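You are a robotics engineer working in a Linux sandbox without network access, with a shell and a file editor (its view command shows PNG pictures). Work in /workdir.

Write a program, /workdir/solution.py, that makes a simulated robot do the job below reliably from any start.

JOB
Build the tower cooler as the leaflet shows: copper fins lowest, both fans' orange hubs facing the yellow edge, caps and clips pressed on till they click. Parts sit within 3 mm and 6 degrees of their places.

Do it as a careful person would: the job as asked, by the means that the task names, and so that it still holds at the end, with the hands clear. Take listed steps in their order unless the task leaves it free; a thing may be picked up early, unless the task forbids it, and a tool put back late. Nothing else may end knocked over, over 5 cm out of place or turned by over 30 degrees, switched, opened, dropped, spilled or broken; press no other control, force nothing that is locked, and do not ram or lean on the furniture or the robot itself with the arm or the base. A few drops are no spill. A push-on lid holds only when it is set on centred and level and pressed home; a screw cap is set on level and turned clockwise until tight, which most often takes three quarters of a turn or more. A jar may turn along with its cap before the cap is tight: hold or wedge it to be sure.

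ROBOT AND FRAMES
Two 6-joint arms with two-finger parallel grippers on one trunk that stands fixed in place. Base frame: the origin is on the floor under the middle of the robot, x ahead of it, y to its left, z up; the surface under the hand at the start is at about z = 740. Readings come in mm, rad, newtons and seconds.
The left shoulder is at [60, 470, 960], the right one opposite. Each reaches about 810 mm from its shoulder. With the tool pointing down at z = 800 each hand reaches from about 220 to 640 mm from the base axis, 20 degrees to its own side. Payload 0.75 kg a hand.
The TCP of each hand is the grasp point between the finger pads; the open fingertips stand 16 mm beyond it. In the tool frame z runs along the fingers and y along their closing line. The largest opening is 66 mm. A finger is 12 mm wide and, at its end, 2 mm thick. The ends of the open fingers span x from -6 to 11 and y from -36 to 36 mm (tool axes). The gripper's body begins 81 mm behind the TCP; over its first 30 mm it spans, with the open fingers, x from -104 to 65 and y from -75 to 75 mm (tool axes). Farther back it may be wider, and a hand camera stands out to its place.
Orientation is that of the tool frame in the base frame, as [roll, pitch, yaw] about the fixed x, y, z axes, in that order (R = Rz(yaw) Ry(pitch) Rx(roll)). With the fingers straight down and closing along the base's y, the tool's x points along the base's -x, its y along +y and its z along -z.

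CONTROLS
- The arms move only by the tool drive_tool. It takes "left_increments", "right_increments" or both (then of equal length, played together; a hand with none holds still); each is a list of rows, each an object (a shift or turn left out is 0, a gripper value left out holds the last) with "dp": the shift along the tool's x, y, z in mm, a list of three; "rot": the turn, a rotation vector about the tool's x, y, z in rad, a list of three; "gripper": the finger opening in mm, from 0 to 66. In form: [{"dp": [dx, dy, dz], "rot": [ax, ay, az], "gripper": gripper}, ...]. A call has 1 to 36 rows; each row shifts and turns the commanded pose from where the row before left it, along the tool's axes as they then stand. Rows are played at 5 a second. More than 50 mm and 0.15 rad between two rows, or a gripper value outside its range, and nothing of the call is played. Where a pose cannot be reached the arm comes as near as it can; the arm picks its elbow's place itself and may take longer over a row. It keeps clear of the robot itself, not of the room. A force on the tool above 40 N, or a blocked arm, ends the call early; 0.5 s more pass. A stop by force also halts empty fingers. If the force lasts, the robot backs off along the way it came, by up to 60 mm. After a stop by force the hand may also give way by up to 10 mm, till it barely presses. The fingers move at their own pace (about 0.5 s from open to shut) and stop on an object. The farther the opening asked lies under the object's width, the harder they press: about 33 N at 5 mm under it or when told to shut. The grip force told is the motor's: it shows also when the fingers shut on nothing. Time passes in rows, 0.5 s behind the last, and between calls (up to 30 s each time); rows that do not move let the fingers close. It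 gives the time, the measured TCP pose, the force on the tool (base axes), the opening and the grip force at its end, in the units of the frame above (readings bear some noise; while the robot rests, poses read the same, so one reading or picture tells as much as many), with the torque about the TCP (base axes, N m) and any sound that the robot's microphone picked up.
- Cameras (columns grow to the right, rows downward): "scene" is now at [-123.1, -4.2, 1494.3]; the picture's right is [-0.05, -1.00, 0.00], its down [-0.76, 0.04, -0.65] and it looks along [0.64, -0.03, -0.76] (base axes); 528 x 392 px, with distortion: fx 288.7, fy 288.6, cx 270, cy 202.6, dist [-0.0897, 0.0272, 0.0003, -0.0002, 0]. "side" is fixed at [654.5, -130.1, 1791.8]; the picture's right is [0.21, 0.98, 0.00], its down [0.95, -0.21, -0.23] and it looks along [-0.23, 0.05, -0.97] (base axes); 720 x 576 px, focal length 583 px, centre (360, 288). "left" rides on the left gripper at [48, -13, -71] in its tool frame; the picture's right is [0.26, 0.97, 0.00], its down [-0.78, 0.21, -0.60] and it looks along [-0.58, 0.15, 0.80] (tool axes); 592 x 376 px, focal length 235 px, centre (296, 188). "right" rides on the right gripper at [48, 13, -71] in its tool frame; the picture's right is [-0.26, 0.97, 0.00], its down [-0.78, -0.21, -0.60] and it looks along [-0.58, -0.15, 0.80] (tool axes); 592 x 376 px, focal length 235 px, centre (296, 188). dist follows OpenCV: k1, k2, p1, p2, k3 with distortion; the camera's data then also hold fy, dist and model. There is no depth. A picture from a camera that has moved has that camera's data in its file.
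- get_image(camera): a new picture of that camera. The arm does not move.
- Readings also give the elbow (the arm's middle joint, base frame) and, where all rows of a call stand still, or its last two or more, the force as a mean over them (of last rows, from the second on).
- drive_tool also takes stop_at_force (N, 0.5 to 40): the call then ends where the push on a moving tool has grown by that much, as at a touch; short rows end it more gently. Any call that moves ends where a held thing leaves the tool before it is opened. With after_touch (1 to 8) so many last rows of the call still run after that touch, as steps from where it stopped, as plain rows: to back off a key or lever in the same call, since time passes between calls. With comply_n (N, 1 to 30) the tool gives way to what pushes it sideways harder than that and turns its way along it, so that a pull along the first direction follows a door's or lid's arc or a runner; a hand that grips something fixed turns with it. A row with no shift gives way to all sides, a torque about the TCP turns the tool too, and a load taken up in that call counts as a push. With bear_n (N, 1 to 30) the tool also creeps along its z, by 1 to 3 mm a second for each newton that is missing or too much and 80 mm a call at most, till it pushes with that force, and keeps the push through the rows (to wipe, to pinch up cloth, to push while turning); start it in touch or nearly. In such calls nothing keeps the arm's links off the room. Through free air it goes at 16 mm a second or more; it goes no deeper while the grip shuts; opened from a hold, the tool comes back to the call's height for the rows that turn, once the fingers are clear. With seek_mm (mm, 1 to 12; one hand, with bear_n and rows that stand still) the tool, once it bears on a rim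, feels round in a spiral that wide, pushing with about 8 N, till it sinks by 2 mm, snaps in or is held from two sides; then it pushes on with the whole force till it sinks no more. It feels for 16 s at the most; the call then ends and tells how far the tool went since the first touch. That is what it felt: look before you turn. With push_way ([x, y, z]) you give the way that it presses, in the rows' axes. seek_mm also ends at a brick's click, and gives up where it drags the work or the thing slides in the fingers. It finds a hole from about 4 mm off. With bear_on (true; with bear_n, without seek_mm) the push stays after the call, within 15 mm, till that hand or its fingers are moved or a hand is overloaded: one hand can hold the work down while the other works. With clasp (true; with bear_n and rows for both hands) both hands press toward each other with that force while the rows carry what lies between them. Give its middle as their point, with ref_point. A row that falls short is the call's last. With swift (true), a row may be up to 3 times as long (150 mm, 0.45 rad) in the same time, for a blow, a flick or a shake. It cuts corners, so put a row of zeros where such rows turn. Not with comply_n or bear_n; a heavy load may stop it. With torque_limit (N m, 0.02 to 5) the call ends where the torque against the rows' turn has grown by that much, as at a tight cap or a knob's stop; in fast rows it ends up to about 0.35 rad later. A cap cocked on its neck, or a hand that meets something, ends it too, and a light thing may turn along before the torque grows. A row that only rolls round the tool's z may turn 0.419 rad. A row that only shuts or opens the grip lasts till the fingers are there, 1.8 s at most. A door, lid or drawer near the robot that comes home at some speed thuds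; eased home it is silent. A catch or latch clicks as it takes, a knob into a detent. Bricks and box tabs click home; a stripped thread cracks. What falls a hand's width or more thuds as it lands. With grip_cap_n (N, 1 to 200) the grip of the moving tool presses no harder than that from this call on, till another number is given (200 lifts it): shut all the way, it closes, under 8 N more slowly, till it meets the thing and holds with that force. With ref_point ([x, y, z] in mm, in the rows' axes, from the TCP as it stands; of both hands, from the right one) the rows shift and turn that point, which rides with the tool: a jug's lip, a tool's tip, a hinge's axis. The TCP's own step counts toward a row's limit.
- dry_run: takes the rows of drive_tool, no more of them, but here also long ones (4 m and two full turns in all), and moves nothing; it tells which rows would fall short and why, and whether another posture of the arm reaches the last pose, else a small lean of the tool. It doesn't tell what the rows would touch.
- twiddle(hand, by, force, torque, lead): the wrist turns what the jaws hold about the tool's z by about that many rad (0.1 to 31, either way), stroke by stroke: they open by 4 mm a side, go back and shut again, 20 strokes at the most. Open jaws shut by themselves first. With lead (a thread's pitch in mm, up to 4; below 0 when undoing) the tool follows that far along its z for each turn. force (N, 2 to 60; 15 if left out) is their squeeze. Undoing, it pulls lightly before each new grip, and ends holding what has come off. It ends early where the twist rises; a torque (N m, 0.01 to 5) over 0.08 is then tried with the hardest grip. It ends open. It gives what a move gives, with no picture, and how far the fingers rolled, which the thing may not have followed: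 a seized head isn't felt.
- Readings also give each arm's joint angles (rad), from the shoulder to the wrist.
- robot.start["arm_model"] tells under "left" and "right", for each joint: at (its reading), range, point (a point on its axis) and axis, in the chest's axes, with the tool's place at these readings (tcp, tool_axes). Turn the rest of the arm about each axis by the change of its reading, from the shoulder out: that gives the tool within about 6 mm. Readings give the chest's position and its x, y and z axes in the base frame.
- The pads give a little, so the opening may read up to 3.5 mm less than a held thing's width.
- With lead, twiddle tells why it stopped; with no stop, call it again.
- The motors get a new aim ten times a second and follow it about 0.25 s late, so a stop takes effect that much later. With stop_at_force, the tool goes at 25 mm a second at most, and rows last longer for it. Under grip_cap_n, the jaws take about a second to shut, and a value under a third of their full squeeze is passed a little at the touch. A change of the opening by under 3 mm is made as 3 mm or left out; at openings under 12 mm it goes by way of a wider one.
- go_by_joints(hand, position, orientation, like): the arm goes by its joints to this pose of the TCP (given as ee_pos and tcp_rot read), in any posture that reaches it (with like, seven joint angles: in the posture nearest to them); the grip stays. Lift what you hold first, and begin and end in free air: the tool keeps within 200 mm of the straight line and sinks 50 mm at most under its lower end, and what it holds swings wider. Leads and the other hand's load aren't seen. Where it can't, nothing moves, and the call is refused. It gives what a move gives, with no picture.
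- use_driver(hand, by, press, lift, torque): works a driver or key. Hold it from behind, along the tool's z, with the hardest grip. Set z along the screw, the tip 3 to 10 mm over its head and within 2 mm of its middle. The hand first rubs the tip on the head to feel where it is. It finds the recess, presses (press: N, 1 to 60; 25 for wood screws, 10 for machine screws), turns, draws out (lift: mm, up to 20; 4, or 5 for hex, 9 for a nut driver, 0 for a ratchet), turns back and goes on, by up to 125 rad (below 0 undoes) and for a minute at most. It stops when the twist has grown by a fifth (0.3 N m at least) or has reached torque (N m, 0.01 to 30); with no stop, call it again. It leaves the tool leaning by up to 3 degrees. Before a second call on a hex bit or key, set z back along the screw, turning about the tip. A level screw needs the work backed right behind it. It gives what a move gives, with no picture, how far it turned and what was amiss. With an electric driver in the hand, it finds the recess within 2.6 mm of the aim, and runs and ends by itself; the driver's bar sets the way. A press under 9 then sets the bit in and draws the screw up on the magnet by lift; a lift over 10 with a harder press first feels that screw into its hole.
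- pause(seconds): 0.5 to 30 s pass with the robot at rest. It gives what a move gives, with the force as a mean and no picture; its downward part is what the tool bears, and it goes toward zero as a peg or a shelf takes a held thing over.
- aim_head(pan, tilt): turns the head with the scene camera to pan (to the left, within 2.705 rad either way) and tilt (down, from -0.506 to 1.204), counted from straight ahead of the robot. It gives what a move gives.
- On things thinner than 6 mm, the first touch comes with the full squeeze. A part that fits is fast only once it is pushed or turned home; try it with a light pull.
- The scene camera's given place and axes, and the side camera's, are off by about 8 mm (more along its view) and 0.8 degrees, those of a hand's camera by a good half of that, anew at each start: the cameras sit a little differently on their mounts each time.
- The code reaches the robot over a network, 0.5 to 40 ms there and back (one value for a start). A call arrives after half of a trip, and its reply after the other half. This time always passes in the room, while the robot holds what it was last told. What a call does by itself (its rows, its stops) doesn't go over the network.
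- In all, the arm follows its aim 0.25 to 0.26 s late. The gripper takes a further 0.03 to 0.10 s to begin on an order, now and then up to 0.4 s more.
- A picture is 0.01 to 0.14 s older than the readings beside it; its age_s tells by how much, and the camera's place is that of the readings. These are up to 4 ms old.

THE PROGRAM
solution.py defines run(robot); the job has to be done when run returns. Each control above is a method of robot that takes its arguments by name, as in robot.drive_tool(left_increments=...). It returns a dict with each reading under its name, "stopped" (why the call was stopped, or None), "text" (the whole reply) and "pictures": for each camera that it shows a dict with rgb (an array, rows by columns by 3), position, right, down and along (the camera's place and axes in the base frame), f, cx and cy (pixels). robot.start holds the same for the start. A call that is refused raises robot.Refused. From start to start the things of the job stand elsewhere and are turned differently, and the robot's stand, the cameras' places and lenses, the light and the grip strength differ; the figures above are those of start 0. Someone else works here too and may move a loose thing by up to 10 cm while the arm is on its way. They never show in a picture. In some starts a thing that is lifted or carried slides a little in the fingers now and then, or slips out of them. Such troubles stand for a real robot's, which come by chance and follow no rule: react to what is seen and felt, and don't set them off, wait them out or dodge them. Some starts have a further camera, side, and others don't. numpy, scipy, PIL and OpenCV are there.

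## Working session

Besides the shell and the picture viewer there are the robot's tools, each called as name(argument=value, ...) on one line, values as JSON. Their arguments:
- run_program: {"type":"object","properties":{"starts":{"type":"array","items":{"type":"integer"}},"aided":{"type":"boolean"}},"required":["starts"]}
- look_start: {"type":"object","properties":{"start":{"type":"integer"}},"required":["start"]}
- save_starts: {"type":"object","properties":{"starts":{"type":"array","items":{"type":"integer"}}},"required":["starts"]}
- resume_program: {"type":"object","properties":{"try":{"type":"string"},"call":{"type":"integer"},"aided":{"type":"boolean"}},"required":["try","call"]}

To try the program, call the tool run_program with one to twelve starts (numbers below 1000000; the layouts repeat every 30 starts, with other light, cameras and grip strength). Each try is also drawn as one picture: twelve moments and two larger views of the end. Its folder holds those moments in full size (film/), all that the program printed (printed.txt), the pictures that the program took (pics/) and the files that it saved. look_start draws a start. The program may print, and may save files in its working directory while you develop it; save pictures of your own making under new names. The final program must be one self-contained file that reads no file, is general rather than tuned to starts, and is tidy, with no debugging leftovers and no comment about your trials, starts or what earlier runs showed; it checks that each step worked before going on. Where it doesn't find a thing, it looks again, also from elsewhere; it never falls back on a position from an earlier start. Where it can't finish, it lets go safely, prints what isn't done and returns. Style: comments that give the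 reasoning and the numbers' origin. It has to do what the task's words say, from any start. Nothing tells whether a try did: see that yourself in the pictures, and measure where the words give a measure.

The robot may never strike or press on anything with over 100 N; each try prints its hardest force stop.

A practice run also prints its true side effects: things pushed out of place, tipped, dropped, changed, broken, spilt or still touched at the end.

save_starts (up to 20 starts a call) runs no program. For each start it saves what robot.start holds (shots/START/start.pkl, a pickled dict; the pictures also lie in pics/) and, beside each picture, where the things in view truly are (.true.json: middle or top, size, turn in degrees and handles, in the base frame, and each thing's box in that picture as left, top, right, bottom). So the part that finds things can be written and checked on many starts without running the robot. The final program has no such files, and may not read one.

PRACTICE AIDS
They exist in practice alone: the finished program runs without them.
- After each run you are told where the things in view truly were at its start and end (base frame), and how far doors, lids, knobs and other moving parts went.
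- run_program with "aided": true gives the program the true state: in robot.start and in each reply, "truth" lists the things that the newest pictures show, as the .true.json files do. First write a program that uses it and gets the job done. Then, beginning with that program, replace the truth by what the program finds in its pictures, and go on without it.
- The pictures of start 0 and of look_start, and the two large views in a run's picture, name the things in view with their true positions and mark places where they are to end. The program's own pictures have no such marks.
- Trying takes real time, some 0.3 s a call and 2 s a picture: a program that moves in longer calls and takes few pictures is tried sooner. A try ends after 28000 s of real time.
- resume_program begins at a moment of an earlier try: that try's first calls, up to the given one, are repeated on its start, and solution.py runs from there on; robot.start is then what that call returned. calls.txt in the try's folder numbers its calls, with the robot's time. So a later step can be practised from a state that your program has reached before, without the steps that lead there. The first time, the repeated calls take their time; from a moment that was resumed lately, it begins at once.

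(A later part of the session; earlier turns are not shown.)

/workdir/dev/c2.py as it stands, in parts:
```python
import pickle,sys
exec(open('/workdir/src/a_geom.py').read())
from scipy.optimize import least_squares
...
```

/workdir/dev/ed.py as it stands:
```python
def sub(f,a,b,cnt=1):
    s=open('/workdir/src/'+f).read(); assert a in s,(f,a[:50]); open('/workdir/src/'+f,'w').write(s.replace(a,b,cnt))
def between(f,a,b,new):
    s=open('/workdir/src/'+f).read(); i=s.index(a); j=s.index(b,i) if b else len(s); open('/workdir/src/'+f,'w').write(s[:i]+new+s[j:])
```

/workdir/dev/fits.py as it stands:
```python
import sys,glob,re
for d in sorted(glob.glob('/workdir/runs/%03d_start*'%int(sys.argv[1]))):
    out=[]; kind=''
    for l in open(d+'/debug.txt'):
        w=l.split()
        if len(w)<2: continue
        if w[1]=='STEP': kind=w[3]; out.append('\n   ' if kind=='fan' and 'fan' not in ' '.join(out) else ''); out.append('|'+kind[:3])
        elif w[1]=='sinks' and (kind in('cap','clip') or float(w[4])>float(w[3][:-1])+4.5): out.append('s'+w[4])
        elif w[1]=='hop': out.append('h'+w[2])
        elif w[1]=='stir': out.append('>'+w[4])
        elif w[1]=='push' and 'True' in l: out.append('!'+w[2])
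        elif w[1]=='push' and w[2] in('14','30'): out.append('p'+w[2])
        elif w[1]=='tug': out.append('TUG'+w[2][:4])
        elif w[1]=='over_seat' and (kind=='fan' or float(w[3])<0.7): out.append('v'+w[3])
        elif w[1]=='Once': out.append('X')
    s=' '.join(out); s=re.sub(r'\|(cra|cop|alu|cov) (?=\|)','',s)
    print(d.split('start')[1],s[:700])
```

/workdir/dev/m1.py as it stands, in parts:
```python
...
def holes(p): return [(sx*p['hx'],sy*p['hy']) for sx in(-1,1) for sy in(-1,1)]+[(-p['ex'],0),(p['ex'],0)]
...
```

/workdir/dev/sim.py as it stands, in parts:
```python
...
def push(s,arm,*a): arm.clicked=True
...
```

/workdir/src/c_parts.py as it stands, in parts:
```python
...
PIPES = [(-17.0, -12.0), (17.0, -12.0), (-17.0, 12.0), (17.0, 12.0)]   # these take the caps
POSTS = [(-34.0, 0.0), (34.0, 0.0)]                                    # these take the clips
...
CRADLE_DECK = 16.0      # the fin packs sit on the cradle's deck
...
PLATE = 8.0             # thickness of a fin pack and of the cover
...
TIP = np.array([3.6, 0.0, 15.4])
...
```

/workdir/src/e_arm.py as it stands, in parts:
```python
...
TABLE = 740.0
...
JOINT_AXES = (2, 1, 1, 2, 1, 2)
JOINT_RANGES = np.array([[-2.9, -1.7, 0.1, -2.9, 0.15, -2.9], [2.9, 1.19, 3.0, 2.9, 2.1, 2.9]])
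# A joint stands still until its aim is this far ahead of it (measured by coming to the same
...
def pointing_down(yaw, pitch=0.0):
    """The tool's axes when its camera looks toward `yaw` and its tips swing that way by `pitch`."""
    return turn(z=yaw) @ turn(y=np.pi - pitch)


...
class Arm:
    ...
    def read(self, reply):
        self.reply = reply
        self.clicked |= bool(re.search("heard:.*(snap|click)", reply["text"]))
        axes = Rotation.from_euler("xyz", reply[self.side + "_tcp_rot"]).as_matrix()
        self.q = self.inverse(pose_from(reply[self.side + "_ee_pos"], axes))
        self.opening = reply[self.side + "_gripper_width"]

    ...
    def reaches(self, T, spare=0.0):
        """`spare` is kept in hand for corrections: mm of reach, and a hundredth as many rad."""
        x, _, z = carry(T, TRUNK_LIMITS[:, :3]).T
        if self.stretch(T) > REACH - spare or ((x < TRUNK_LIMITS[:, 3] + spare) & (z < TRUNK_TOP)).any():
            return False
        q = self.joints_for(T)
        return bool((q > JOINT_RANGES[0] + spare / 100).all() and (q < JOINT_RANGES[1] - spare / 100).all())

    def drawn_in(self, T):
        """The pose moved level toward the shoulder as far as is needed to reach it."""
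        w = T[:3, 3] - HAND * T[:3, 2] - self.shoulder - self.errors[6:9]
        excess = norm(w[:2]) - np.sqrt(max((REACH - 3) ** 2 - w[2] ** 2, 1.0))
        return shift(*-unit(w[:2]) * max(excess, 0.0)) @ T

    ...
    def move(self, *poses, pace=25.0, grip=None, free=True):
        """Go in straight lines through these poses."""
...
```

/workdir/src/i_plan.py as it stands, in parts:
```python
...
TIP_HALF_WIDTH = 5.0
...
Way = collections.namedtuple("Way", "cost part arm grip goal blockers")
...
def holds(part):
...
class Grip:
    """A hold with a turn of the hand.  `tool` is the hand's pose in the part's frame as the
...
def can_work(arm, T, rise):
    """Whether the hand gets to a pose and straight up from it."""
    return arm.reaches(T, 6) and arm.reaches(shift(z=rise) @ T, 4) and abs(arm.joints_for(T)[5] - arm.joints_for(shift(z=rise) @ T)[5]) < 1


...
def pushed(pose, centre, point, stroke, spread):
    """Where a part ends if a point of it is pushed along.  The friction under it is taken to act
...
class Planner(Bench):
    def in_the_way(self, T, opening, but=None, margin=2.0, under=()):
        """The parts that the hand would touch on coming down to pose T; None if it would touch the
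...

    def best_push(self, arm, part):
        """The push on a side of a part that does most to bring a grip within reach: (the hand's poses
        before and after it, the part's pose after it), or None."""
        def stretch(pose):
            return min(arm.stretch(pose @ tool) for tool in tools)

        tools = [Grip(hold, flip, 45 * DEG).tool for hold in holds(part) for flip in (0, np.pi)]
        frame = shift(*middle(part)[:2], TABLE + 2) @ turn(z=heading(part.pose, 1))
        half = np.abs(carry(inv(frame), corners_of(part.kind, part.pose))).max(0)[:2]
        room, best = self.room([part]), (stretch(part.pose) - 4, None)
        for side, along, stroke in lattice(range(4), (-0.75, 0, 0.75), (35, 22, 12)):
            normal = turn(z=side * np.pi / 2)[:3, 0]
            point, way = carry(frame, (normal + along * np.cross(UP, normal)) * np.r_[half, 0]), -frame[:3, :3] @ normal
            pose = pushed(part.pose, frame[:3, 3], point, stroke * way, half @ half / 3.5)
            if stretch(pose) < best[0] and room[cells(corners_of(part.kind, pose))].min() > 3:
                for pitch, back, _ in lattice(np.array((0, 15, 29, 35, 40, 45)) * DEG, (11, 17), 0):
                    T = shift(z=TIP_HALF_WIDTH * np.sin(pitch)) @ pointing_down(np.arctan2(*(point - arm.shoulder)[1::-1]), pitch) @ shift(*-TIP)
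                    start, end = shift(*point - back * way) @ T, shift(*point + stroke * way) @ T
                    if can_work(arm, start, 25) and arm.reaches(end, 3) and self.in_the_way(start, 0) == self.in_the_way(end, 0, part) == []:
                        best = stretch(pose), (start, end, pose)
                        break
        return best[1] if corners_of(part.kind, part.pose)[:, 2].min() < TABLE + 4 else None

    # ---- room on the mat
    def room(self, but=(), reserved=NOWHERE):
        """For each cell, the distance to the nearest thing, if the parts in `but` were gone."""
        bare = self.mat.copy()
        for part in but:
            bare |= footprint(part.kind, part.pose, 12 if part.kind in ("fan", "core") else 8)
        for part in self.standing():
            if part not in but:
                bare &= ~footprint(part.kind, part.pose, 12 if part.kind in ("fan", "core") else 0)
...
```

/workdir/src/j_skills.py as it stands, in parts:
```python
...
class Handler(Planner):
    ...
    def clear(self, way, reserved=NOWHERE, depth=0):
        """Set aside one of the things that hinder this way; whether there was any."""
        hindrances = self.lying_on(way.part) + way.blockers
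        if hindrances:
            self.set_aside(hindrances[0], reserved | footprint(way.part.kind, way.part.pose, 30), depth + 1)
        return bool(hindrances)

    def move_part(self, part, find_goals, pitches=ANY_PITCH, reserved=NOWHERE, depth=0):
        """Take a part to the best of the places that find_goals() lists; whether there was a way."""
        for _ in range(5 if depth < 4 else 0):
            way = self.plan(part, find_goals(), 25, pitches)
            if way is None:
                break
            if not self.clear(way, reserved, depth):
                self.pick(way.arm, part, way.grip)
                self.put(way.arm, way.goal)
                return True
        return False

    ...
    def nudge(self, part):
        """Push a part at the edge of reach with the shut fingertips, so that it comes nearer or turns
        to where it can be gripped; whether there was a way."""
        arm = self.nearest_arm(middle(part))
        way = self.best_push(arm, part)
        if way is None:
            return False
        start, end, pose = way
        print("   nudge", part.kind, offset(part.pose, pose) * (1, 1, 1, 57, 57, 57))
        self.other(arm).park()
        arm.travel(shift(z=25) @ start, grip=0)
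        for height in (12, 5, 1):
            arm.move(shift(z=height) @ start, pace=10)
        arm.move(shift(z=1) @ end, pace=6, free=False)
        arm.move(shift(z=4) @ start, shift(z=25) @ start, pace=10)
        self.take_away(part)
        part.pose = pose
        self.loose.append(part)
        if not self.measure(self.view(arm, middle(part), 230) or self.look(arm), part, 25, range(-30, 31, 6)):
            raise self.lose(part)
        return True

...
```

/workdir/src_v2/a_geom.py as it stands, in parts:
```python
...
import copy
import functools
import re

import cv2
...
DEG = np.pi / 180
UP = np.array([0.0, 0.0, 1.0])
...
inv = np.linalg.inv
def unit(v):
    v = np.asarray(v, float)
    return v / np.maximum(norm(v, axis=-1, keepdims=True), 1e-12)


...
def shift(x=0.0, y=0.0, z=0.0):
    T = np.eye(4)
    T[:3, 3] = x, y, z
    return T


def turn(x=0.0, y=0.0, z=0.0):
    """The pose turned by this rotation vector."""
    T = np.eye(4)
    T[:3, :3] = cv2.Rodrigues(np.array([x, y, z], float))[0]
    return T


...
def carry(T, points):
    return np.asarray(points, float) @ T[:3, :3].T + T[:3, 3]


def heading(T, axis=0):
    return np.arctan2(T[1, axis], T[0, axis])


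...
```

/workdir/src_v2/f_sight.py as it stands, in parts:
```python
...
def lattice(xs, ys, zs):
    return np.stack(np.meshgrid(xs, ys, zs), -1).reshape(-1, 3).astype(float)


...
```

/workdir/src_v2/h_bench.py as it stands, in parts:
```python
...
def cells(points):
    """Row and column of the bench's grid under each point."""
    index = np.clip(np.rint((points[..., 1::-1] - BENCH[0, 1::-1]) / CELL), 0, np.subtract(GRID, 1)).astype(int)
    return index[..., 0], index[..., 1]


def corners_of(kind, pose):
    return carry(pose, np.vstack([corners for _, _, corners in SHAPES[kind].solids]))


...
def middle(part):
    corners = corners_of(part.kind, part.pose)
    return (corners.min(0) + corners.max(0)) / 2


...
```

```bash
cd /workdir && python - <<'EOF'
exec(open('/workdir/dev/ed.py').read())
sub('e_arm.py','[2.9, 1.19, 3.0','[2.9, 1.22, 3.0')
between('i_plan.py','        room, best = self.room([part])','    # ---- room on the mat','''        room, best = self.room([part]), (stretch(part.pose) - 4, None)
        for side, along, stroke in lattice(range(4), (-0.8, 0, 0.8), (35, 28, 20, 12)):
            normal = turn(z=side * np.pi / 2)[:3, 0]
            point, way = carry(frame, (normal + along * np.cross(UP, normal)) * np.r_[half, 0]), -frame[:3, :3] @ normal
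            pose = pushed(part.pose, frame[:3, 3], point, stroke * way, half @ half / 3.5)
            for pitch, back, _ in lattice(np.array((0, 15, 29, 35, 40, 44, 48)) * DEG, (11, 17), 0):
                if stretch(pose) >= best[0] or room[cells(corners_of(part.kind, pose))].min() < 3:
                    break
                T = shift(z=TIP_HALF_WIDTH * np.sin(pitch)) @ pointing_down(np.arctan2(*(point - arm.shoulder)[1::-1]), pitch) @ shift(*-TIP)
                start, end = shift(*point - back * way) @ T, shift(*point + stroke * way) @ T
                near = [self.in_the_way(start, 0), self.in_the_way(end, 0, part)] if can_work(arm, start, 25) and arm.reaches(end, 3) else [None]
                if None not in near and not {part, self.core} & {*near[0], *near[1]}:
                    way_cost = stretch(pose) + 5 * len(near[0] + near[1])
                    best = min(best, (way_cost, Way(way_cost, part, arm, (start, end), pose, near[0] + near[1])), key=lambda item: item[0])
        return best[1] if corners_of(part.kind, part.pose)[:, 2].min() < TABLE + 4 else None

''')
sub('i_plan.py','''        """The push on a side of a part that does most to bring a grip within reach: (the hand's poses
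        before and after it, the part's pose after it), or None."""''','''        """The push on a side of a part that does most to bring a grip within reach, or None.  In place of
        a grip, this way has the hand's poses before and after the push."""''')
sub('j_skills.py','''        if way is None:
            return False
        start, end, pose = way
''','''        if way is None or self.clear(way):
            return way is not None
        (start, end), pose = way.grip, way.goal
''')
EOF
./mk.sh exp/full.py; python dev/sim.py 2 -v 2>&1 | grep -i "nudge" | cut -c1-300
```

```text
       nudge cover [ -5.63  -8.6    0.01   0.01  -0.02 -18.71]
       nudge cover [ 27.9  -11.57   0.02   0.01  -0.02 -17.75]
2 9s [350. -17.] Rcra+8_ Rfan_ Rcli_ Rcor+40w6:180 Lcor+15w39:70 Rcra Lcop Lcop Lalu Lalu Lalu Lalu Rcap+29_ NUDGEcovTrue NUDGEcovTrue NUDGEcovTrue NUDGEcovFalse FAIL trouble
```

```bash
cd /workdir && python - <<'EOF'
exec(open('/workdir/dev/ed.py').read())
between('i_plan.py','    def best_push(self','    # ---- room on the mat','''    def best_push(self, arm, part):
        """The push that does most to bring a grip within reach, or None.  The fingertips' lower corner goes
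        beside the part, or into one of its holes.  In place of a grip, this way has the hand's two poses."""
        def stretch(pose):
            return min(arm.stretch(pose @ tool) for tool in tools)

        tools = [Grip(hold, flip, 45 * DEG).tool for hold in holds(part) for flip in (0, np.pi)]
        frame = shift(*middle(part)[:2], TABLE + 2) @ turn(z=heading(part.pose, 1))
        half = np.abs(carry(inv(frame), corners_of(part.kind, part.pose))).max(0) * (1, 1, 0)
        inward, room = unit((arm.shoulder - frame[:3, 3]) * (1, 1, 0)), self.room([part])
        contacts = [(carry(frame, (normal + along * np.cross(UP, normal)) * half), -frame[:3, :3] @ normal, back)
                    for normal in np.array([(1, 0, 0), (0, 1, 0), (-1, 0, 0), (0, -1, 0)]) for along in (-0.8, 0, 0.8) for back in (9, 15)]
        if part.kind not in ("fan", "clip", "cap"):
            deck = CRADLE_DECK if part.kind == "cradle" else PLATE
            contacts += [(carry(part.pose, (x, y, deck - 3.5)), inward, 0) for x, y in PIPES + POSTS]
        best = Way(stretch(part.pose) - 4, *[None] * 5)
        for (point, way, back), stroke, pitch in itertools.product(contacts, (50, 30, 15), np.array((0, 29, 35, 40, 44, 48)) * DEG):
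            pose = pushed(part.pose, frame[:3, 3], point, stroke * way, half @ half / 3.5)
            if stretch(pose) < best.cost and room[cells(corners_of(part.kind, pose))].min() > 3 and (back or pitch):
                T = pointing_down(np.arctan2(-inward[1], -inward[0]), pitch) @ shift(*-TIP - (TIP_HALF_WIDTH, 0, 0))
                start, end = shift(*point - back * way) @ T, shift(*point + stroke * way) @ T
                if can_work(arm, start, 25) and arm.reaches(end, 3):
                    near = self.in_the_way(start, 0, None if back else part), self.in_the_way(end, 0, part)
                    if None not in near and not {part, self.core} & {*near[0], *near[1]}:
                        way_there = Way(stretch(pose) + 5 * len(near[0] + near[1]), part, arm, (start, end), pose, near[0] + near[1])
                        best = min(best, way_there, key=lambda option: option.cost)
        return best if best.part and corners_of(part.kind, part.pose)[:, 2].min() < TABLE + 4 else None

''')
sub('a_geom.py','import functools\n','import functools\nimport itertools\n')
sub('j_skills.py','''        arm.move(shift(z=4) @ start, shift(z=25) @ start, pace=10)
''','''        arm.move(arm.drawn_in(shift(z=25) @ end), pace=10)
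''')
EOF
./mk.sh exp/full.py; python dev/sim.py 2 -v 2>&1 | grep -i "nudge" | cut -c1-300
```

```text
       nudge cover [-20.9   24.42  -0.03   0.02  -0.04 -43.63]
       nudge clip [  0.86  -7.89  -8.19 -27.05   0.    -2.84]
2 18s [350. -17.] Rcra+8_ Rfan_ Rcli_ Rcor+40w6:180 Lcor+15w39:70 Rcra Lcop Lcop Lalu Lalu Lalu Lalu Rfan_ NUDGEcovTrue NUDGEcovTrue Rcov+40_ Rcov Rcap Rcap Rcap Rcap+29_ Rcap Rfan+8 Rfan NUDGEcliTrue Rcli-10_ Lcli> Rcli+15_ Rcli>
```

run_program(starts=[2,7,9,10,11,12,13,14,15,17], aided=true)

```text
start 2: the program ran to its end; ended at 1312 s after 767 calls; force stops 0; side effects: none; picture: runs/026_start2/film.png
truly, at the start (base frame, mm): cooler core middle [501.0, 58.0, 796.0], turned 112.0 degrees; fan cradle middle [476.0, -90.0, 751.0], turned -92.0 degrees; copper fin pack middle [491.0, 247.0, 759.0], turned -83.0 degrees; copper fin pack middle [552.0, 363.0, 759.0], turned -83.0 degrees; aluminium fin pack middle [403.0, 345.0, 759.0], turned -83.0 degrees; aluminium fin pack middle [565.0, 256.0, 759.0], turned -83.0 degrees; aluminium fin pack middle [416.0, 238.0, 759.0], turned -83.0 degrees; aluminium fin pack middle [478.0, 354.0, 759.0], turned -83.0 degrees; top cover middle [671.0, -101.0, 744.0], turned 107.0 degrees; cooler fan middle [551.0, -282.0, 780.0], turned 92.0 degrees; cooler fan middle [327.0, -76.0, 780.0], turned 156.0 degrees; pipe cap middle [279.0, 77.0, 746.0], turned -111.0 degrees; pipe cap middle [335.0, -256.0, 746.0], turned 106.0 degrees; pipe cap middle [345.0, -206.0, 746.0], turned 73.0 degrees; pipe cap middle [614.0, -88.0, 746.0], turned 170.0 degrees; fan clip middle [681.0, -242.0, 746.0], turned -162.0 degrees
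truly, at the end (base frame, mm): cooler core middle [348.0, -10.0, 796.0], turned -176.0 degrees; fan cradle middle [348.0, -10.0, 779.0], turned 4.0 degrees; copper fin pack middle [348.0, -10.0, 788.0], turned 4.0 degrees; copper fin pack middle [348.0, -10.0, 797.0], turned 4.0 degrees; aluminium fin pack middle [348.0, -10.0, 822.0], turned 4.0 degrees; aluminium fin pack middle [348.0, -10.0, 814.0], turned 4.0 degrees; aluminium fin pack middle [348.0, -10.0, 805.0], turned 4.0 degrees; aluminium fin pack middle [348.0, -10.0, 830.0], turned 4.0 degrees; top cover middle [347.0, -10.0, 839.0], turned 4.0 degrees; cooler fan middle [350.0, -45.0, 817.0], turned -176.0 degrees; cooler fan middle [345.0, 25.0, 817.0], turned -176.0 degrees; pipe cap middle [331.0, -23.0, 850.0], turned -121.0 degrees; pipe cap middle [330.0, 1.0, 850.0], turned -177.0 degrees; pipe cap middle [365.0, -21.0, 850.0], turned 149.0 degrees; pipe cap middle [364.0, 3.0, 850.0], turned 126.0 degrees; fan clip middle [314.0, -12.0, 856.0], turned 3.0 degrees
105 Once more, as the fingers met something beside the core.
119 the right arm stopped in row 8 (right hand): the held thing left the tool
123 Once more, as the core is not where it was.
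142 the right arm stopped in row 8 (right hand): the held thing left the tool
449 Once more, as the cap is not where it was.
767 built 16 cpu 94

start 7: the program ran to its end; ended at 1373 s after 812 calls; force stops 0; side effects: none; picture: runs/026_start7/film.png
truly, at the start (base frame, mm): cooler core middle [494.0, -109.0, 796.0], turned -91.0 degrees; fan cradle middle [314.0, 47.0, 751.0], turned 180.0 degrees; copper fin pack middle [527.0, 93.0, 759.0], turned -76.0 degrees; copper fin pack middle [574.0, 216.0, 759.0], turned -76.0 degrees; aluminium fin pack middle [428.0, 180.0, 759.0], turned -76.0 degrees; aluminium fin pack middle [600.0, 111.0, 759.0], turned -76.0 degrees; aluminium fin pack middle [455.0, 75.0, 759.0], turned -76.0 degrees; aluminium fin pack middle [501.0, 198.0, 759.0], turned -76.0 degrees; top cover middle [657.0, -224.0, 744.0], turned 43.0 degrees; cooler fan middle [731.0, -374.0, 780.0], turned 166.0 degrees; cooler fan middle [645.0, -412.0, 780.0], turned -85.0 degrees; pipe cap middle [373.0, -137.0, 746.0], turned 79.0 degrees; pipe cap middle [490.0, -202.0, 746.0], turned -6.0 degrees; pipe cap middle [581.0, -322.0, 746.0], turned -14.0 degrees; pipe cap middle [422.0, -297.0, 754.0], turned -78.0 degrees; fan clip middle [648.0, -95.0, 746.0], turned -152.0 degrees
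truly, at the end (base frame, mm): cooler core middle [333.0, 6.0, 796.0], turned -72.0 degrees; fan cradle middle [332.0, 6.0, 779.0], turned -72.0 degrees; copper fin pack middle [333.0, 5.0, 797.0], turned -72.0 degrees; copper fin pack middle [332.0, 6.0, 788.0], turned -72.0 degrees; aluminium fin pack middle [333.0, 5.0, 814.0], turned -72.0 degrees; aluminium fin pack middle [333.0, 6.0, 830.0], turned -72.0 degrees; aluminium fin pack middle [333.0, 5.0, 805.0], turned -72.0 degrees; aluminium fin pack middle [333.0, 5.0, 822.0], turned -72.0 degrees; top cover middle [333.0, 6.0, 839.0], turned 108.0 degrees; cooler fan middle [366.0, 17.0, 817.0], turned -72.0 degrees; cooler fan middle [299.0, -5.0, 817.0], turned -72.0 degrees; pipe cap middle [339.0, 25.0, 850.0], turned 48.0 degrees; pipe cap middle [326.0, -14.0, 850.0], turned 26.0 degrees; pipe cap middle [316.0, 18.0, 850.0], turned 37.0 degrees; pipe cap middle [349.0, -7.0, 850.0], turned -46.0 degrees; fan clip middle [343.0, -27.0, 856.0], turned 107.0 degrees
103 the left arm stopped in row 8 (left hand): the held thing left the tool
104 Once more, as the left arm stopped in row 1 (left hand): the held thing left the tool.
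107 Once more, as the core is not where it was.
142 the right arm stopped in row 7 (right hand): the held thing left the tool
175 the left arm stopped in row 7 (left hand): the held thing left the tool
179 Once more, as the core is not where it was.
284 Once more, as the copper is not where it was.
317 Once more, as the aluminium is not where it was.
326 Once more, as the aluminium is not where it was.
357 Once more, as the aluminium is not where it was.
812 built 16 cpu 91

start 9: the program ran to its end; ended at 1029 s after 622 calls; force stops 0; side effects: none; picture: runs/026_start9/film.png
truly, at the start (base frame, mm): cooler core middle [500.0, -85.0, 796.0], turned -90.0 degrees; fan cradle middle [491.0, -239.0, 751.0], turned -80.0 degrees; copper fin pack middle [511.0, 110.0, 759.0], turned -88.0 degrees; copper fin pack middle [582.0, 221.0, 759.0], turned -88.0 degrees; aluminium fin pack middle [433.0, 216.0, 759.0], turned -88.0 degrees; aluminium fin pack middle [586.0, 113.0, 759.0], turned -88.0 degrees; aluminium fin pack middle [436.0, 108.0, 759.0], turned -88.0 degrees; aluminium fin pack middle [508.0, 218.0, 759.0], turned -88.0 degrees; top cover middle [624.0, -63.0, 744.0], turned 154.0 degrees; cooler fan middle [312.0, -463.0, 780.0], turned -164.0 degrees; cooler fan middle [650.0, -480.0, 780.0], turned 24.0 degrees; pipe cap middle [374.0, -245.0, 746.0], turned -12.0 degrees; pipe cap middle [629.0, -202.0, 746.0], turned -164.0 degrees; pipe cap middle [460.0, 12.0, 746.0], turned 133.0 degrees; pipe cap middle [300.0, -240.0, 746.0], turned -120.0 degrees; fan clip middle [536.0, -363.0, 746.0], turned -176.0 degrees
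truly, at the end (base frame, mm): cooler core middle [329.0, 3.0, 796.0], turned -89.0 degrees; fan cradle middle [330.0, 3.0, 779.0], turned -89.0 degrees; copper fin pack middle [330.0, 2.0, 788.0], turned -89.0 degrees; copper fin pack middle [330.0, 2.0, 797.0], turned -89.0 degrees; aluminium fin pack middle [329.0, 2.0, 814.0], turned -89.0 degrees; aluminium fin pack middle [329.0, 3.0, 830.0], turned -89.0 degrees; aluminium fin pack middle [330.0, 2.0, 805.0], turned -89.0 degrees; aluminium fin pack middle [329.0, 3.0, 822.0], turned -89.0 degrees; top cover middle [330.0, 3.0, 839.0], turned 91.0 degrees; cooler fan middle [294.0, 2.0, 817.0], turned -89.0 degrees; cooler fan middle [365.0, 4.0, 817.0], turned -89.0 degrees; pipe cap middle [317.0, -14.0, 850.0], turned 17.0 degrees; pipe cap middle [341.0, -14.0, 850.0], turned -131.0 degrees; pipe cap middle [341.0, 20.0, 850.0], turned 121.0 degrees; pipe cap middle [317.0, 20.0, 850.0], turned -104.0 degrees; fan clip middle [329.0, 37.0, 856.0], turned -90.0 degrees
64 Once more, as the core is not where it was.
622 built 16 cpu 77

start 10: the program ran to its end; ended at 1507 s after 875 calls; force stops 1, the hardest at 40 N; side effects: none; picture: runs/026_start10/film.png
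truly, at the start (base frame, mm): cooler core middle [519.0, -58.0, 796.0], turned -88.0 degrees; fan cradle middle [353.0, -226.0, 751.0], turned 174.0 degrees; copper fin pack middle [487.0, 116.0, 759.0], turned -80.0 degrees; copper fin pack middle [541.0, 236.0, 759.0], turned -80.0 degrees; aluminium fin pack middle [394.0, 209.0, 759.0], turned -80.0 degrees; aluminium fin pack middle [561.0, 130.0, 759.0], turned -80.0 degrees; aluminium fin pack middle [413.0, 103.0, 759.0], turned -80.0 degrees; aluminium fin pack middle [468.0, 222.0, 759.0], turned -80.0 degrees; top cover middle [395.0, -104.0, 744.0], turned 91.0 degrees; cooler fan middle [435.0, -242.0, 780.0], turned -96.0 degrees; cooler fan middle [631.0, -291.0, 780.0], turned -156.0 degrees; pipe cap middle [616.0, -184.0, 746.0], turned 84.0 degrees; pipe cap middle [320.0, -467.0, 746.0], turned -133.0 degrees; pipe cap middle [667.0, -451.0, 746.0], turned -18.0 degrees; pipe cap middle [659.0, -204.0, 746.0], turned 168.0 degrees; fan clip middle [314.0, -103.0, 746.0], turned 29.0 degrees
truly, at the end (base frame, mm): cooler core middle [344.0, -22.0, 796.0], turned -69.0 degrees; fan cradle middle [344.0, -22.0, 779.0], turned -68.0 degrees; copper fin pack middle [344.0, -22.0, 788.0], turned -68.0 degrees; copper fin pack middle [344.0, -22.0, 797.0], turned -69.0 degrees; aluminium fin pack middle [344.0, -22.0, 814.0], turned -68.0 degrees; aluminium fin pack middle [344.0, -21.0, 830.0], turned -69.0 degrees; aluminium fin pack middle [344.0, -22.0, 805.0], turned -69.0 degrees; aluminium fin pack middle [344.0, -22.0, 822.0], turned -68.0 degrees; top cover middle [344.0, -21.0, 839.0], turned 111.0 degrees; cooler fan middle [311.0, -34.0, 817.0], turned -68.0 degrees; cooler fan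 middle [376.0, -9.0, 817.0], turned -69.0 degrees; pipe cap middle [349.0, -1.0, 850.0], turned 118.0 degrees; pipe cap middle [326.0, -10.0, 850.0], turned -70.0 degrees; pipe cap middle [339.0, -42.0, 850.0], turned 32.0 degrees; pipe cap middle [361.0, -33.0, 850.0], turned -159.0 degrees; fan clip middle [331.0, 10.0, 856.0], turned -69.0 degrees
64 Once more, as the right arm stopped in row 1 (right hand): the force on the tool passed it
111 the right arm stopped in row 8 (right hand): the held thing left the tool
120 Once more, as the core is not where it was.
186 the left arm stopped in row 4 (left hand): the held thing left the tool
724 Once more, as the clip does not go onto its rod.
798 Once more, as the right arm cannot reach a pose.
809 Once more, as the fingers missed the clip.
875 built 16 cpu 105

start 11: the program ran to its end; ended at 966 s after 671 calls; force stops 0; side effects: none; picture: runs/026_start11/film.png
truly, at the start (base frame, mm): cooler core middle [449.0, 31.0, 796.0], turned -95.0 degrees; fan cradle middle [457.0, -115.0, 751.0], turned -111.0 degrees; copper fin pack middle [421.0, 203.0, 759.0], turned -109.0 degrees; copper fin pack middle [527.0, 281.0, 759.0], turned -109.0 degrees; aluminium fin pack middle [385.0, 330.0, 759.0], turned -109.0 degrees; aluminium fin pack middle [491.0, 179.0, 759.0], turned -109.0 degrees; aluminium fin pack middle [350.0, 227.0, 759.0], turned -109.0 degrees; aluminium fin pack middle [456.0, 305.0, 759.0], turned -109.0 degrees; top cover middle [597.0, -112.0, 744.0], turned -105.0 degrees; cooler fan middle [688.0, -329.0, 780.0], turned -150.0 degrees; cooler fan middle [629.0, 37.0, 780.0], turned -68.0 degrees; pipe cap middle [578.0, -5.0, 746.0], turned -7.0 degrees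; pipe cap middle [601.0, -108.0, 754.0], turned -85.0 degrees; pipe cap middle [374.0, -227.0, 746.0], turned 174.0 degrees; pipe cap middle [296.0, -101.0, 746.0], turned -150.0 degrees; fan clip middle [383.0, -374.0, 746.0], turned 88.0 degrees
truly, at the end (base frame, mm): cooler core middle [326.0, 11.0, 796.0], turned -93.0 degrees; fan cradle middle [326.0, 12.0, 779.0], turned -92.0 degrees; copper fin pack middle [326.0, 11.0, 788.0], turned -92.0 degrees; copper fin pack middle [326.0, 12.0, 797.0], turned -93.0 degrees; aluminium fin pack middle [326.0, 11.0, 822.0], turned -93.0 degrees; aluminium fin pack middle [326.0, 12.0, 814.0], turned -93.0 degrees; aluminium fin pack middle [326.0, 12.0, 805.0], turned -93.0 degrees; aluminium fin pack middle [326.0, 12.0, 830.0], turned -93.0 degrees; top cover middle [326.0, 11.0, 839.0], turned -93.0 degrees; cooler fan middle [291.0, 14.0, 817.0], turned -93.0 degrees; cooler fan middle [361.0, 10.0, 817.0], turned -93.0 degrees; pipe cap middle [337.0, -7.0, 850.0], turned -20.0 degrees; pipe cap middle [315.0, 29.0, 850.0], turned -54.0 degrees; pipe cap middle [313.0, -5.0, 850.0], turned -158.0 degrees; pipe cap middle [339.0, 27.0, 850.0], turned 162.0 degrees; fan clip middle [325.0, -23.0, 856.0], turned 87.0 degrees
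606 Once more, as the fingers met something beside the clip.
671 built 16 cpu 79

start 12: the program ran to its end; ended at 1210 s after 812 calls; force stops 0; side effects: none; picture: runs/026_start12/film.png
truly, at the start (base frame, mm): cooler core middle [512.0, 31.0, 796.0], turned -87.0 degrees; fan cradle middle [435.0, -129.0, 751.0], turned -152.0 degrees; copper fin pack middle [430.0, 188.0, 759.0], turned -102.0 degrees; copper fin pack middle [525.0, 279.0, 759.0], turned -102.0 degrees; aluminium fin pack middle [378.0, 309.0, 759.0], turned -102.0 degrees; aluminium fin pack middle [503.0, 173.0, 759.0], turned -102.0 degrees; aluminium fin pack middle [356.0, 203.0, 759.0], turned -102.0 degrees; aluminium fin pack middle [452.0, 294.0, 759.0], turned -102.0 degrees; top cover middle [593.0, -112.0, 744.0], turned 144.0 degrees; cooler fan middle [671.0, -270.0, 780.0], turned -99.0 degrees; cooler fan middle [612.0, -255.0, 780.0], turned -109.0 degrees; pipe cap middle [345.0, -85.0, 746.0], turned -128.0 degrees; pipe cap middle [310.0, -164.0, 746.0], turned 82.0 degrees; pipe cap middle [719.0, -320.0, 746.0], turned 22.0 degrees; pipe cap middle [338.0, -214.0, 746.0], turned 100.0 degrees; fan clip middle [628.0, -166.0, 746.0], turned 109.0 degrees
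truly, at the end (base frame, mm): cooler core middle [329.0, 7.0, 796.0], turned -83.0 degrees; fan cradle middle [329.0, 6.0, 779.0], turned -83.0 degrees; copper fin pack middle [329.0, 7.0, 788.0], turned -83.0 degrees; copper fin pack middle [329.0, 7.0, 797.0], turned -83.0 degrees; aluminium fin pack middle [329.0, 7.0, 822.0], turned -83.0 degrees; aluminium fin pack middle [329.0, 7.0, 814.0], turned -83.0 degrees; aluminium fin pack middle [329.0, 7.0, 805.0], turned -83.0 degrees; aluminium fin pack middle [329.0, 7.0, 830.0], turned -83.0 degrees; top cover middle [329.0, 7.0, 839.0], turned -83.0 degrees; cooler fan middle [294.0, 2.0, 817.0], turned -83.0 degrees; cooler fan middle [364.0, 10.0, 817.0], turned -83.0 degrees; pipe cap middle [339.0, 25.0, 850.0], turned -120.0 degrees; pipe cap middle [319.0, -11.0, 850.0], turned 104.0 degrees; pipe cap middle [343.0, -8.0, 850.0], turned 47.0 degrees; pipe cap middle [315.0, 23.0, 850.0], turned 123.0 degrees; fan clip middle [333.0, -27.0, 856.0], turned -83.0 degrees
45 Once more, as the cradle is not where it was.
100 the right arm stopped in row 8 (right hand): the held thing left the tool
131 the left arm stopped in row 8 (left hand): the held thing left the tool
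163 the left arm stopped in row 6 (left hand): the held thing left the tool
752 Once more, as the handover missed.
812 built 16 cpu 100

start 13: the program ran to its end; ended at 1168 s after 805 calls; force stops 0; side effects: none; picture: runs/026_start13/film.png
truly, at the start (base frame, mm): cooler core middle [434.0, 51.0, 796.0], turned -81.0 degrees; fan cradle middle [575.0, 3.0, 751.0], turned 1.0 degrees; copper fin pack middle [382.0, 219.0, 759.0], turned -91.0 degrees; copper fin pack middle [458.0, 326.0, 759.0], turned -91.0 degrees; aluminium fin pack middle [308.0, 328.0, 759.0], turned -91.0 degrees; aluminium fin pack middle [457.0, 218.0, 759.0], turned -91.0 degrees; aluminium fin pack middle [307.0, 220.0, 759.0], turned -91.0 degrees; aluminium fin pack middle [383.0, 327.0, 759.0], turned -91.0 degrees; top cover middle [278.0, 108.0, 744.0], turned -169.0 degrees; cooler fan middle [461.0, -95.0, 780.0], turned 57.0 degrees; cooler fan middle [584.0, -325.0, 780.0], turned 76.0 degrees; pipe cap middle [254.0, -264.0, 746.0], turned -22.0 degrees; pipe cap middle [286.0, -262.0, 746.0], turned -131.0 degrees; pipe cap middle [326.0, 51.0, 746.0], turned -102.0 degrees; pipe cap middle [352.0, -295.0, 754.0], turned -93.0 degrees; fan clip middle [335.0, -104.0, 746.0], turned 154.0 degrees
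truly, at the end (base frame, mm): cooler core middle [341.0, -6.0, 796.0], turned -98.0 degrees; fan cradle middle [341.0, -7.0, 779.0], turned -98.0 degrees; copper fin pack middle [341.0, -7.0, 788.0], turned -98.0 degrees; copper fin pack middle [341.0, -7.0, 797.0], turned -98.0 degrees; aluminium fin pack middle [341.0, -7.0, 822.0], turned -98.0 degrees; aluminium fin pack middle [341.0, -7.0, 814.0], turned -98.0 degrees; aluminium fin pack middle [341.0, -6.0, 805.0], turned -98.0 degrees; aluminium fin pack middle [341.0, -7.0, 830.0], turned -98.0 degrees; top cover middle [341.0, -7.0, 839.0], turned 82.0 degrees; cooler fan middle [306.0, -2.0, 817.0], turned -98.0 degrees; cooler fan middle [376.0, -12.0, 817.0], turned -98.0 degrees; pipe cap middle [327.0, -21.0, 850.0], turned -16.0 degrees; pipe cap middle [351.0, -25.0, 850.0], turned -144.0 degrees; pipe cap middle [355.0, 9.0, 850.0], turned -142.0 degrees; pipe cap middle [332.0, 12.0, 850.0], turned -54.0 degrees; fan clip middle [475.0, -123.0, 746.0], turned -40.0 degrees
108 the right arm stopped in row 8 (right hand): the held thing left the tool
123 the right arm stopped in row 6 (right hand): the held thing left the tool
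146 Once more, as the core is not where it was.
688 Once more, as the fingers missed the clip.
698 Once more, as the fingers missed the clip.
708 Once more, as the fingers missed the clip.
718 Once more, as the fingers missed the clip.
728 Once more, as the fingers missed the clip.
738 Once more, as the fingers missed the clip.
748 Once more, as the fingers missed the clip.
758 Once more, as the fingers missed the clip.
768 Once more, as the fingers missed the clip.
778 Once more, as the fingers missed the clip.
788 Once more, as the fingers missed the clip.
798 Once more, as the fingers missed the clip.
798 FAIL the clip could not be put on
805 built 15 cpu 91

start 14: the program ran to its end; ended at 1061 s after 645 calls; force stops 0; side effects: none; picture: runs/026_start14/film.png
truly, at the start (base frame, mm): cooler core middle [479.0, -60.0, 796.0], turned -89.0 degrees; fan cradle middle [370.0, -245.0, 751.0], turned 29.0 degrees; copper fin pack middle [402.0, 97.0, 759.0], turned -101.0 degrees; copper fin pack middle [497.0, 188.0, 759.0], turned -101.0 degrees; aluminium fin pack middle [350.0, 218.0, 759.0], turned -101.0 degrees; aluminium fin pack middle [476.0, 82.0, 759.0], turned -101.0 degrees; aluminium fin pack middle [328.0, 112.0, 759.0], turned -101.0 degrees; aluminium fin pack middle [423.0, 203.0, 759.0], turned -101.0 degrees; top cover middle [313.0, -35.0, 744.0], turned 124.0 degrees; cooler fan middle [587.0, -104.0, 780.0], turned -104.0 degrees; cooler fan middle [522.0, -263.0, 780.0], turned -16.0 degrees; pipe cap middle [672.0, -419.0, 746.0], turned 54.0 degrees; pipe cap middle [545.0, -213.0, 746.0], turned -113.0 degrees; pipe cap middle [651.0, -472.0, 746.0], turned -84.0 degrees; pipe cap middle [587.0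, -366.0, 746.0], turned 35.0 degrees; fan clip middle [365.0, -394.0, 752.0], turned 169.0 degrees
truly, at the end (base frame, mm): cooler core middle [329.0, -45.0, 796.0], turned -84.0 degrees; fan cradle middle [329.0, -44.0, 779.0], turned 96.0 degrees; copper fin pack middle [329.0, -44.0, 788.0], turned -84.0 degrees; copper fin pack middle [329.0, -44.0, 797.0], turned -84.0 degrees; aluminium fin pack middle [329.0, -45.0, 830.0], turned -84.0 degrees; aluminium fin pack middle [329.0, -44.0, 814.0], turned -84.0 degrees; aluminium fin pack middle [329.0, -44.0, 805.0], turned -84.0 degrees; aluminium fin pack middle [329.0, -45.0, 822.0], turned -84.0 degrees; top cover middle [329.0, -45.0, 839.0], turned 96.0 degrees; cooler fan middle [365.0, -40.0, 817.0], turned -84.0 degrees; cooler fan middle [294.0, -48.0, 817.0], turned -84.0 degrees; pipe cap middle [343.0, -60.0, 850.0], turned 101.0 degrees; pipe cap middle [319.0, -63.0, 850.0], turned -119.0 degrees; pipe cap middle [339.0, -27.0, 850.0], turned 13.0 degrees; pipe cap middle [315.0, -29.0, 850.0], turned 84.0 degrees; fan clip middle [321.0, -404.0, 750.0], turned 106.0 degrees
95 Once more, as the core is not where it was.
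143 the left arm stopped in row 8 (left hand): the held thing left the tool
158 the left arm stopped in row 7 (left hand): the held thing left the tool
639 Once more, as no way to bring the clip within reach.
639 Once more, as no way to bring the clip within reach.
639 Once more, as no way to bring the clip within reach.
639 Once more, as no way to bring the clip within reach.
639 Once more, as no way to bring the clip within reach.
639 Once more, as no way to bring the clip within reach.
639 Once more, as no way to bring the clip within reach.
639 Once more, as no way to bring the clip within reach.
639 Once more, as no way to bring the clip within reach.
639 Once more, as no way to bring the clip within reach.
639 Once more, as no way to bring the clip within reach.
639 Once more, as no way to bring the clip within reach.
639 FAIL the clip could not be put on
645 built 15 cpu 89

start 15: the program did not end by itself; ended at 214 s after 128 calls; force stops 0; side effects: cool cradle is still touched; picture: runs/026_start15/film.png
truly, at the start (base frame, mm): cooler core middle [422.0, 77.0, 796.0], turned 71.0 degrees; fan cradle middle [309.0, -63.0, 751.0], turned -89.0 degrees; copper fin pack middle [482.0, 262.0, 759.0], turned -73.0 degrees; copper fin pack middle [522.0, 387.0, 759.0], turned -73.0 degrees; aluminium fin pack middle [379.0, 343.0, 759.0], turned -73.0 degrees; aluminium fin pack middle [554.0, 284.0, 759.0], turned -73.0 degrees; aluminium fin pack middle [411.0, 239.0, 759.0], turned -73.0 degrees; aluminium fin pack middle [450.0, 365.0, 759.0], turned -73.0 degrees; top cover middle [508.0, -119.0, 744.0], turned -117.0 degrees; cooler fan middle [558.0, 35.0, 780.0], turned 64.0 degrees; cooler fan middle [517.0, -265.0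, 780.0], turned -150.0 degrees; pipe cap middle [323.0, -134.0, 746.0], turned 82.0 degrees; pipe cap middle [385.0, -342.0, 746.0], turned 142.0 degrees; pipe cap middle [398.0, -88.0, 746.0], turned 91.0 degrees; fan clip middle [676.0, -190.0, 746.0], turned -157.0 degrees; fan clip middle [505.0, -117.0, 754.0], turned -86.0 degrees
truly, at the end (base frame, mm): cooler core middle [422.0, 77.0, 796.0], turned 71.0 degrees; fan cradle middle [270.0, -247.0, 773.0], turned -179.0 degrees; copper fin pack middle [482.0, 262.0, 759.0], turned -73.0 degrees; copper fin pack middle [522.0, 387.0, 759.0], turned -73.0 degrees; aluminium fin pack middle [379.0, 343.0, 759.0], turned -73.0 degrees; aluminium fin pack middle [554.0, 284.0, 759.0], turned -73.0 degrees; aluminium fin pack middle [411.0, 239.0, 759.0], turned -73.0 degrees; aluminium fin pack middle [450.0, 365.0, 759.0], turned -73.0 degrees; top cover middle [508.0, -119.0, 744.0], turned -117.0 degrees; cooler fan middle [558.0, 35.0, 780.0], turned 64.0 degrees; cooler fan middle [517.0, -265.0, 780.0], turned -150.0 degrees; pipe cap middle [385.0, -342.0, 746.0], turned 142.0 degrees; pipe cap middle [258.0, -168.0, 746.0], turned -22.0 degrees; pipe cap middle [398.0, -88.0, 746.0], turned 91.0 degrees; fan clip middle [676.0, -190.0, 746.0], turned -157.0 degrees; fan clip middle [505.0, -117.0, 754.0], turned -86.0 degrees

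start 17: the program ran to its end; ended at 1097 s after 664 calls; force stops 1, the hardest at 44 N; side effects: none; picture: runs/026_start17/film.png
truly, at the start (base frame, mm): cooler core middle [500.0, 65.0, 796.0], turned -90.0 degrees; fan cradle middle [448.0, -84.0, 751.0], turned -92.0 degrees; copper fin pack middle [543.0, 245.0, 759.0], turned -97.0 degrees; copper fin pack middle [630.0, 343.0, 759.0], turned -97.0 degrees; aluminium fin pack middle [481.0, 361.0, 759.0], turned -97.0 degrees; aluminium fin pack middle [617.0, 236.0, 759.0], turned -97.0 degrees; aluminium fin pack middle [468.0, 254.0, 759.0], turned -97.0 degrees; aluminium fin pack middle [556.0, 352.0, 759.0], turned -97.0 degrees; top cover middle [614.0, 71.0, 744.0], turned 171.0 degrees; cooler fan middle [447.0, -345.0, 780.0], turned -31.0 degrees; cooler fan middle [370.0, 30.0, 780.0], turned -103.0 degrees; pipe cap middle [555.0, -298.0, 746.0], turned 167.0 degrees; pipe cap middle [599.0, -116.0, 746.0], turned -50.0 degrees; pipe cap middle [399.0, 127.0, 746.0], turned 179.0 degrees; pipe cap middle [617.0, -295.0, 746.0], turned -27.0 degrees; fan clip middle [338.0, -283.0, 749.0], turned 153.0 degrees
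truly, at the end (base frame, mm): cooler core middle [353.0, -14.0, 796.0], turned -69.0 degrees; fan cradle middle [353.0, -14.0, 779.0], turned -69.0 degrees; copper fin pack middle [353.0, -15.0, 788.0], turned -69.0 degrees; copper fin pack middle [353.0, -14.0, 797.0], turned -69.0 degrees; aluminium fin pack middle [353.0, -15.0, 814.0], turned -69.0 degrees; aluminium fin pack middle [353.0, -15.0, 830.0], turned -69.0 degrees; aluminium fin pack middle [353.0, -15.0, 805.0], turned -69.0 degrees; aluminium fin pack middle [353.0, -15.0, 822.0], turned -69.0 degrees; top cover middle [353.0, -15.0, 839.0], turned 111.0 degrees; cooler fan middle [386.0, -1.0, 817.0], turned -69.0 degrees; cooler fan middle [320.0, -27.0, 817.0], turned -69.0 degrees; pipe cap middle [348.0, -35.0, 850.0], turned -151.0 degrees; pipe cap middle [370.0, -26.0, 850.0], turned -24.0 degrees; pipe cap middle [335.0, -3.0, 850.0], turned 175.0 degrees; pipe cap middle [358.0, 6.0, 850.0], turned 14.0 degrees; fan clip middle [340.0, 17.0, 856.0], turned -69.0 degrees
52 Once more, as the right arm stopped in row 7 (right hand): the held thing left the tool.
104 the right arm stopped in row 6 (right hand): the held thing left the tool
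119 the right arm stopped in row 8 (right hand): the held thing left the tool
133 the right arm stopped in row 8 (right hand): the held thing left the tool
135 Once more, as the right arm stopped in row 1 (right hand): the force on the tool passed it
138 Once more, as the core is not where it was.
171 the left arm stopped in row 3 (left hand): the held thing left the tool
658 Once more, as no way to bring the clip within reach.
658 Once more, as no way to bring the clip within reach.
658 Once more, as no way to bring the clip within reach.
658 Once more, as no way to bring the clip within reach.
658 Once more, as no way to bring the clip within reach.
658 Once more, as no way to bring the clip within reach.
658 Once more, as no way to bring the clip within reach.
658 Once more, as no way to bring the clip within reach.
658 Once more, as no way to bring the clip within reach.
658 Once more, as no way to bring the clip within reach.
658 Once more, as no way to bring the clip within reach.
658 Once more, as no way to bring the clip within reach.
658 FAIL the clip could not be put on
664 built 15 cpu 101
```

```bash
cd /workdir; ls runs/026_start15 | head -20; tail -12 runs/026_start15/debug.txt | cut -c1-150; tail -3 runs/026_start15/calls.txt | cut -c1-300; cat runs/026_start15/printed.txt | tail -5 | cut -c1-300; python dev/fits.py 26 | cut -c1-420
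```

```text
calls.txt
debug.txt
film
film.png
pics
printed.txt
solution.py
state_117.pkl
 117    survey clip [ 687.4  -191.15  746.93] 101 5.76 0.0
 117    survey cap [399.15 -91.31 740.16] 0 3.0 0.0
 117    survey cap [ 383.73 -345.01  740.21] 0 2.75 0.0
 117    survey cap [ 257.85 -168.8   740.08] 0 2.5 0.0
 117    survey cap [ 323.35 -136.33  740.08] 0 2.0 0.0
 117   survey 16 []
 117   STEP 0 cradle
 117 route 202 -> 57 [('l', array([398., 103.])), ('r', array([337.,  -0.]))]
 119    measure cradle 0.9 294 [ 0.62 -0.    0.47  0.06 -0.08  0.08] [0.69 0.92]
 121    measure cradle 0.88 259 [ 0.45  0.13  0.37  0.15 -0.02 -0.04] [0.62 0.67]
 125    pick cradle right pitch 0 skew 0 miss [ 0.34 -0.08 -0.64] width 43.0 44.1 27.1
 127    load cradle 0.82 209 [ 0.21  0.13 -0.13  0.6  -0.13 -0.17]
126 207.4 s drive_tool
127 207.4 s get_image
128 214.3 s drive_tool
10  |cra X X  |cop  |cop  |alu  |alu  |alu  |alu  |cov  |cap s8.7 >5.2 >3.8 >3.9 >4.0 s10.1 >5.7 >3.6 >3.7 >3.5 !9  |cap s6.0 >1.5 !9  |cap s6.0 >1.6 !9  |cap s6.3 >1.4 !6 
    |fan h9.6 h5.9 >0.3 v0.81  |fan h9.7 h8.1 >7.6 >-0.7 v0.76  |cli s5.8 >5.1 >5.1 p14 s6.5 >5.5 >5.5 p14 s5.5 >5.6 >5.6 p14 s6.0 >5.6 >5.5 p14 s5.8 >5.8 >5.9 p14 s6.7 >5.9 >5.9 p14 X s8.1 >8.0 >8.1 p14 s8.9 >8.9 >8.7 p14 s4.5 >2.1 !12  |cli X X s8.8 >8.6 >3.8 >2.1 !12
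11  |cra  |cop  |cop  |alu  |alu  |alu  |alu  |cov  |cap s8.2 >5.4 >2.4 !9  |cap s4.9 >1.9 !6  |cap s4.3 >0.3 !6  |cap s4.8 >1.5 !9 
    |fan h7.9 h-0.7 v0.75  |fan h15.5 h9.7 h9.7 >8.6 >9.2 >1.0 v0.86  |cli s5.7 >0.8 !12  |cli X s7.6 >2.1 !12
12  |cra X  |cop  |cop  |alu  |alu  |alu s32.6  |alu  |cov  |cap s5.0 >1.2 !6  |cap s6.5 >2.2 !9  |cap s5.1 >0.8 !9  |cap s5.9 >2.2 !6 
    |fan h11.2 h9.6 h1.5 v0.82  |fan h9.0 h9.2 >3.3 >0.5 v0.88  |cli s5.7 >1.1 !14  |cli X s7.6 >4.8 >0.5 !14
13  |cra X  |cop  |cop  |alu  |alu  |alu  |alu  |cov  |cap s6.3 >0.7 !6  |cap s5.2 >1.4 !9  |cap s3.7 >1.8 !6  |cap s6.6 >4.1 >2.4 !12 
    |fan h9.1 h0.0 v0.73  |fan h9.2 h8.3 >3.8 >1.1 v0.87  |cli s6.4 >6.4 >6.4 p14 s6.4 >6.4 >6.3 p14 s6.7 >6.7 >6.7 p14 s8.7 >6.9 >1.8 p14 !10  |cli X X X X X X X X X X X X
14  |cra X  |cop  |cop  |alu  |alu s38.8  |alu  |alu s24.5  |cov  |cap s6.4 >2.7 !9  |cap s5.3 >2.0 !9  |cap s6.1 >1.5 !9  |cap s7.5 >3.8 >1.3 !9 
    |fan h8.2 h0.7 v0.8  |fan h8.9 h7.7 >7.1 >7.2 h9.2 h8.0 >7.4 >7.2 h10.5 h7.9 >7.7 >7.3 h7.5 h-0.3 v0.85  |cli s4.9 >-0.4 !12  |cli X X X X X X X X X X X X
15  |cra
17  |cra X X X  |cop  |cop  |alu s46.7  |alu  |alu s33.9 s3.5  |alu s3.3  |cov  |cap s6.0 >0.9 !6  |cap s8.0 >5.0 >2.5 !9  |cap s5.2 >1.3 !6  |cap s5.3 >1.5 !9 
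    |fan h11.0 h9.2 h0.9 v0.76  |fan h9.6 h-1.2 v0.86  |cli s6.3 >1.8 !12  |cli X X X X X X X X X X X X
2  |cra X X  |cop  |cop  |alu s1.9  |alu  |alu s2.6  |alu  |cov  |cap s5.7 >2.0 !6  |cap X s6.8 >5.1 >3.5 >1.6 !9  |cap s5.7 >0.8 !9  |cap s6.6 >1.1 !6 
    |fan h9.6 h1.1 v0.81  |fan h11.4 h9.4 h1.2 v0.91  |cli s5.7 >2.7 p14 !10  |cli s6.1 >5.4 >5.4 p14 s6.0 >4.2 >-0.2 p14 !14
7  |cra X X X  |cop  |cop X  |alu X X  |alu X  |alu  |alu  |cov  |cap s6.0 >2.5 !6  |cap s5.3 >1.2 !6  |cap s5.1 >1.4 !9  |cap s5.8 >1.9 !12 
    |fan h15.7 h8.1 h0.5 v0.82  |fan h7.9 h-0.0 v0.82  |cli s6.2 >5.9 >5.4 p14 !10  |cli s6.9 >6.2 >6.2 p14 s7.9 >6.7 >6.6 >6.7 p14 s7.4 >7.4 >5.8 >1.8 p14 !14
9  |cra X  |cop  |cop  |alu  |alu s41.3  |alu  |alu  |cov s16.3  |cap s7.6 >3.4 !9  |cap s5.9 >2.3 !12  |cap s5.3 >1.4 !6  |cap s5.1 >0.8 !6 
    |fan h7.0 h0.1 v0.79  |fan h9.0 h0.6 v0.88  |cli s7.2 >3.8 >-0.0 !14  |cli s4.8 >1.9 !14
```

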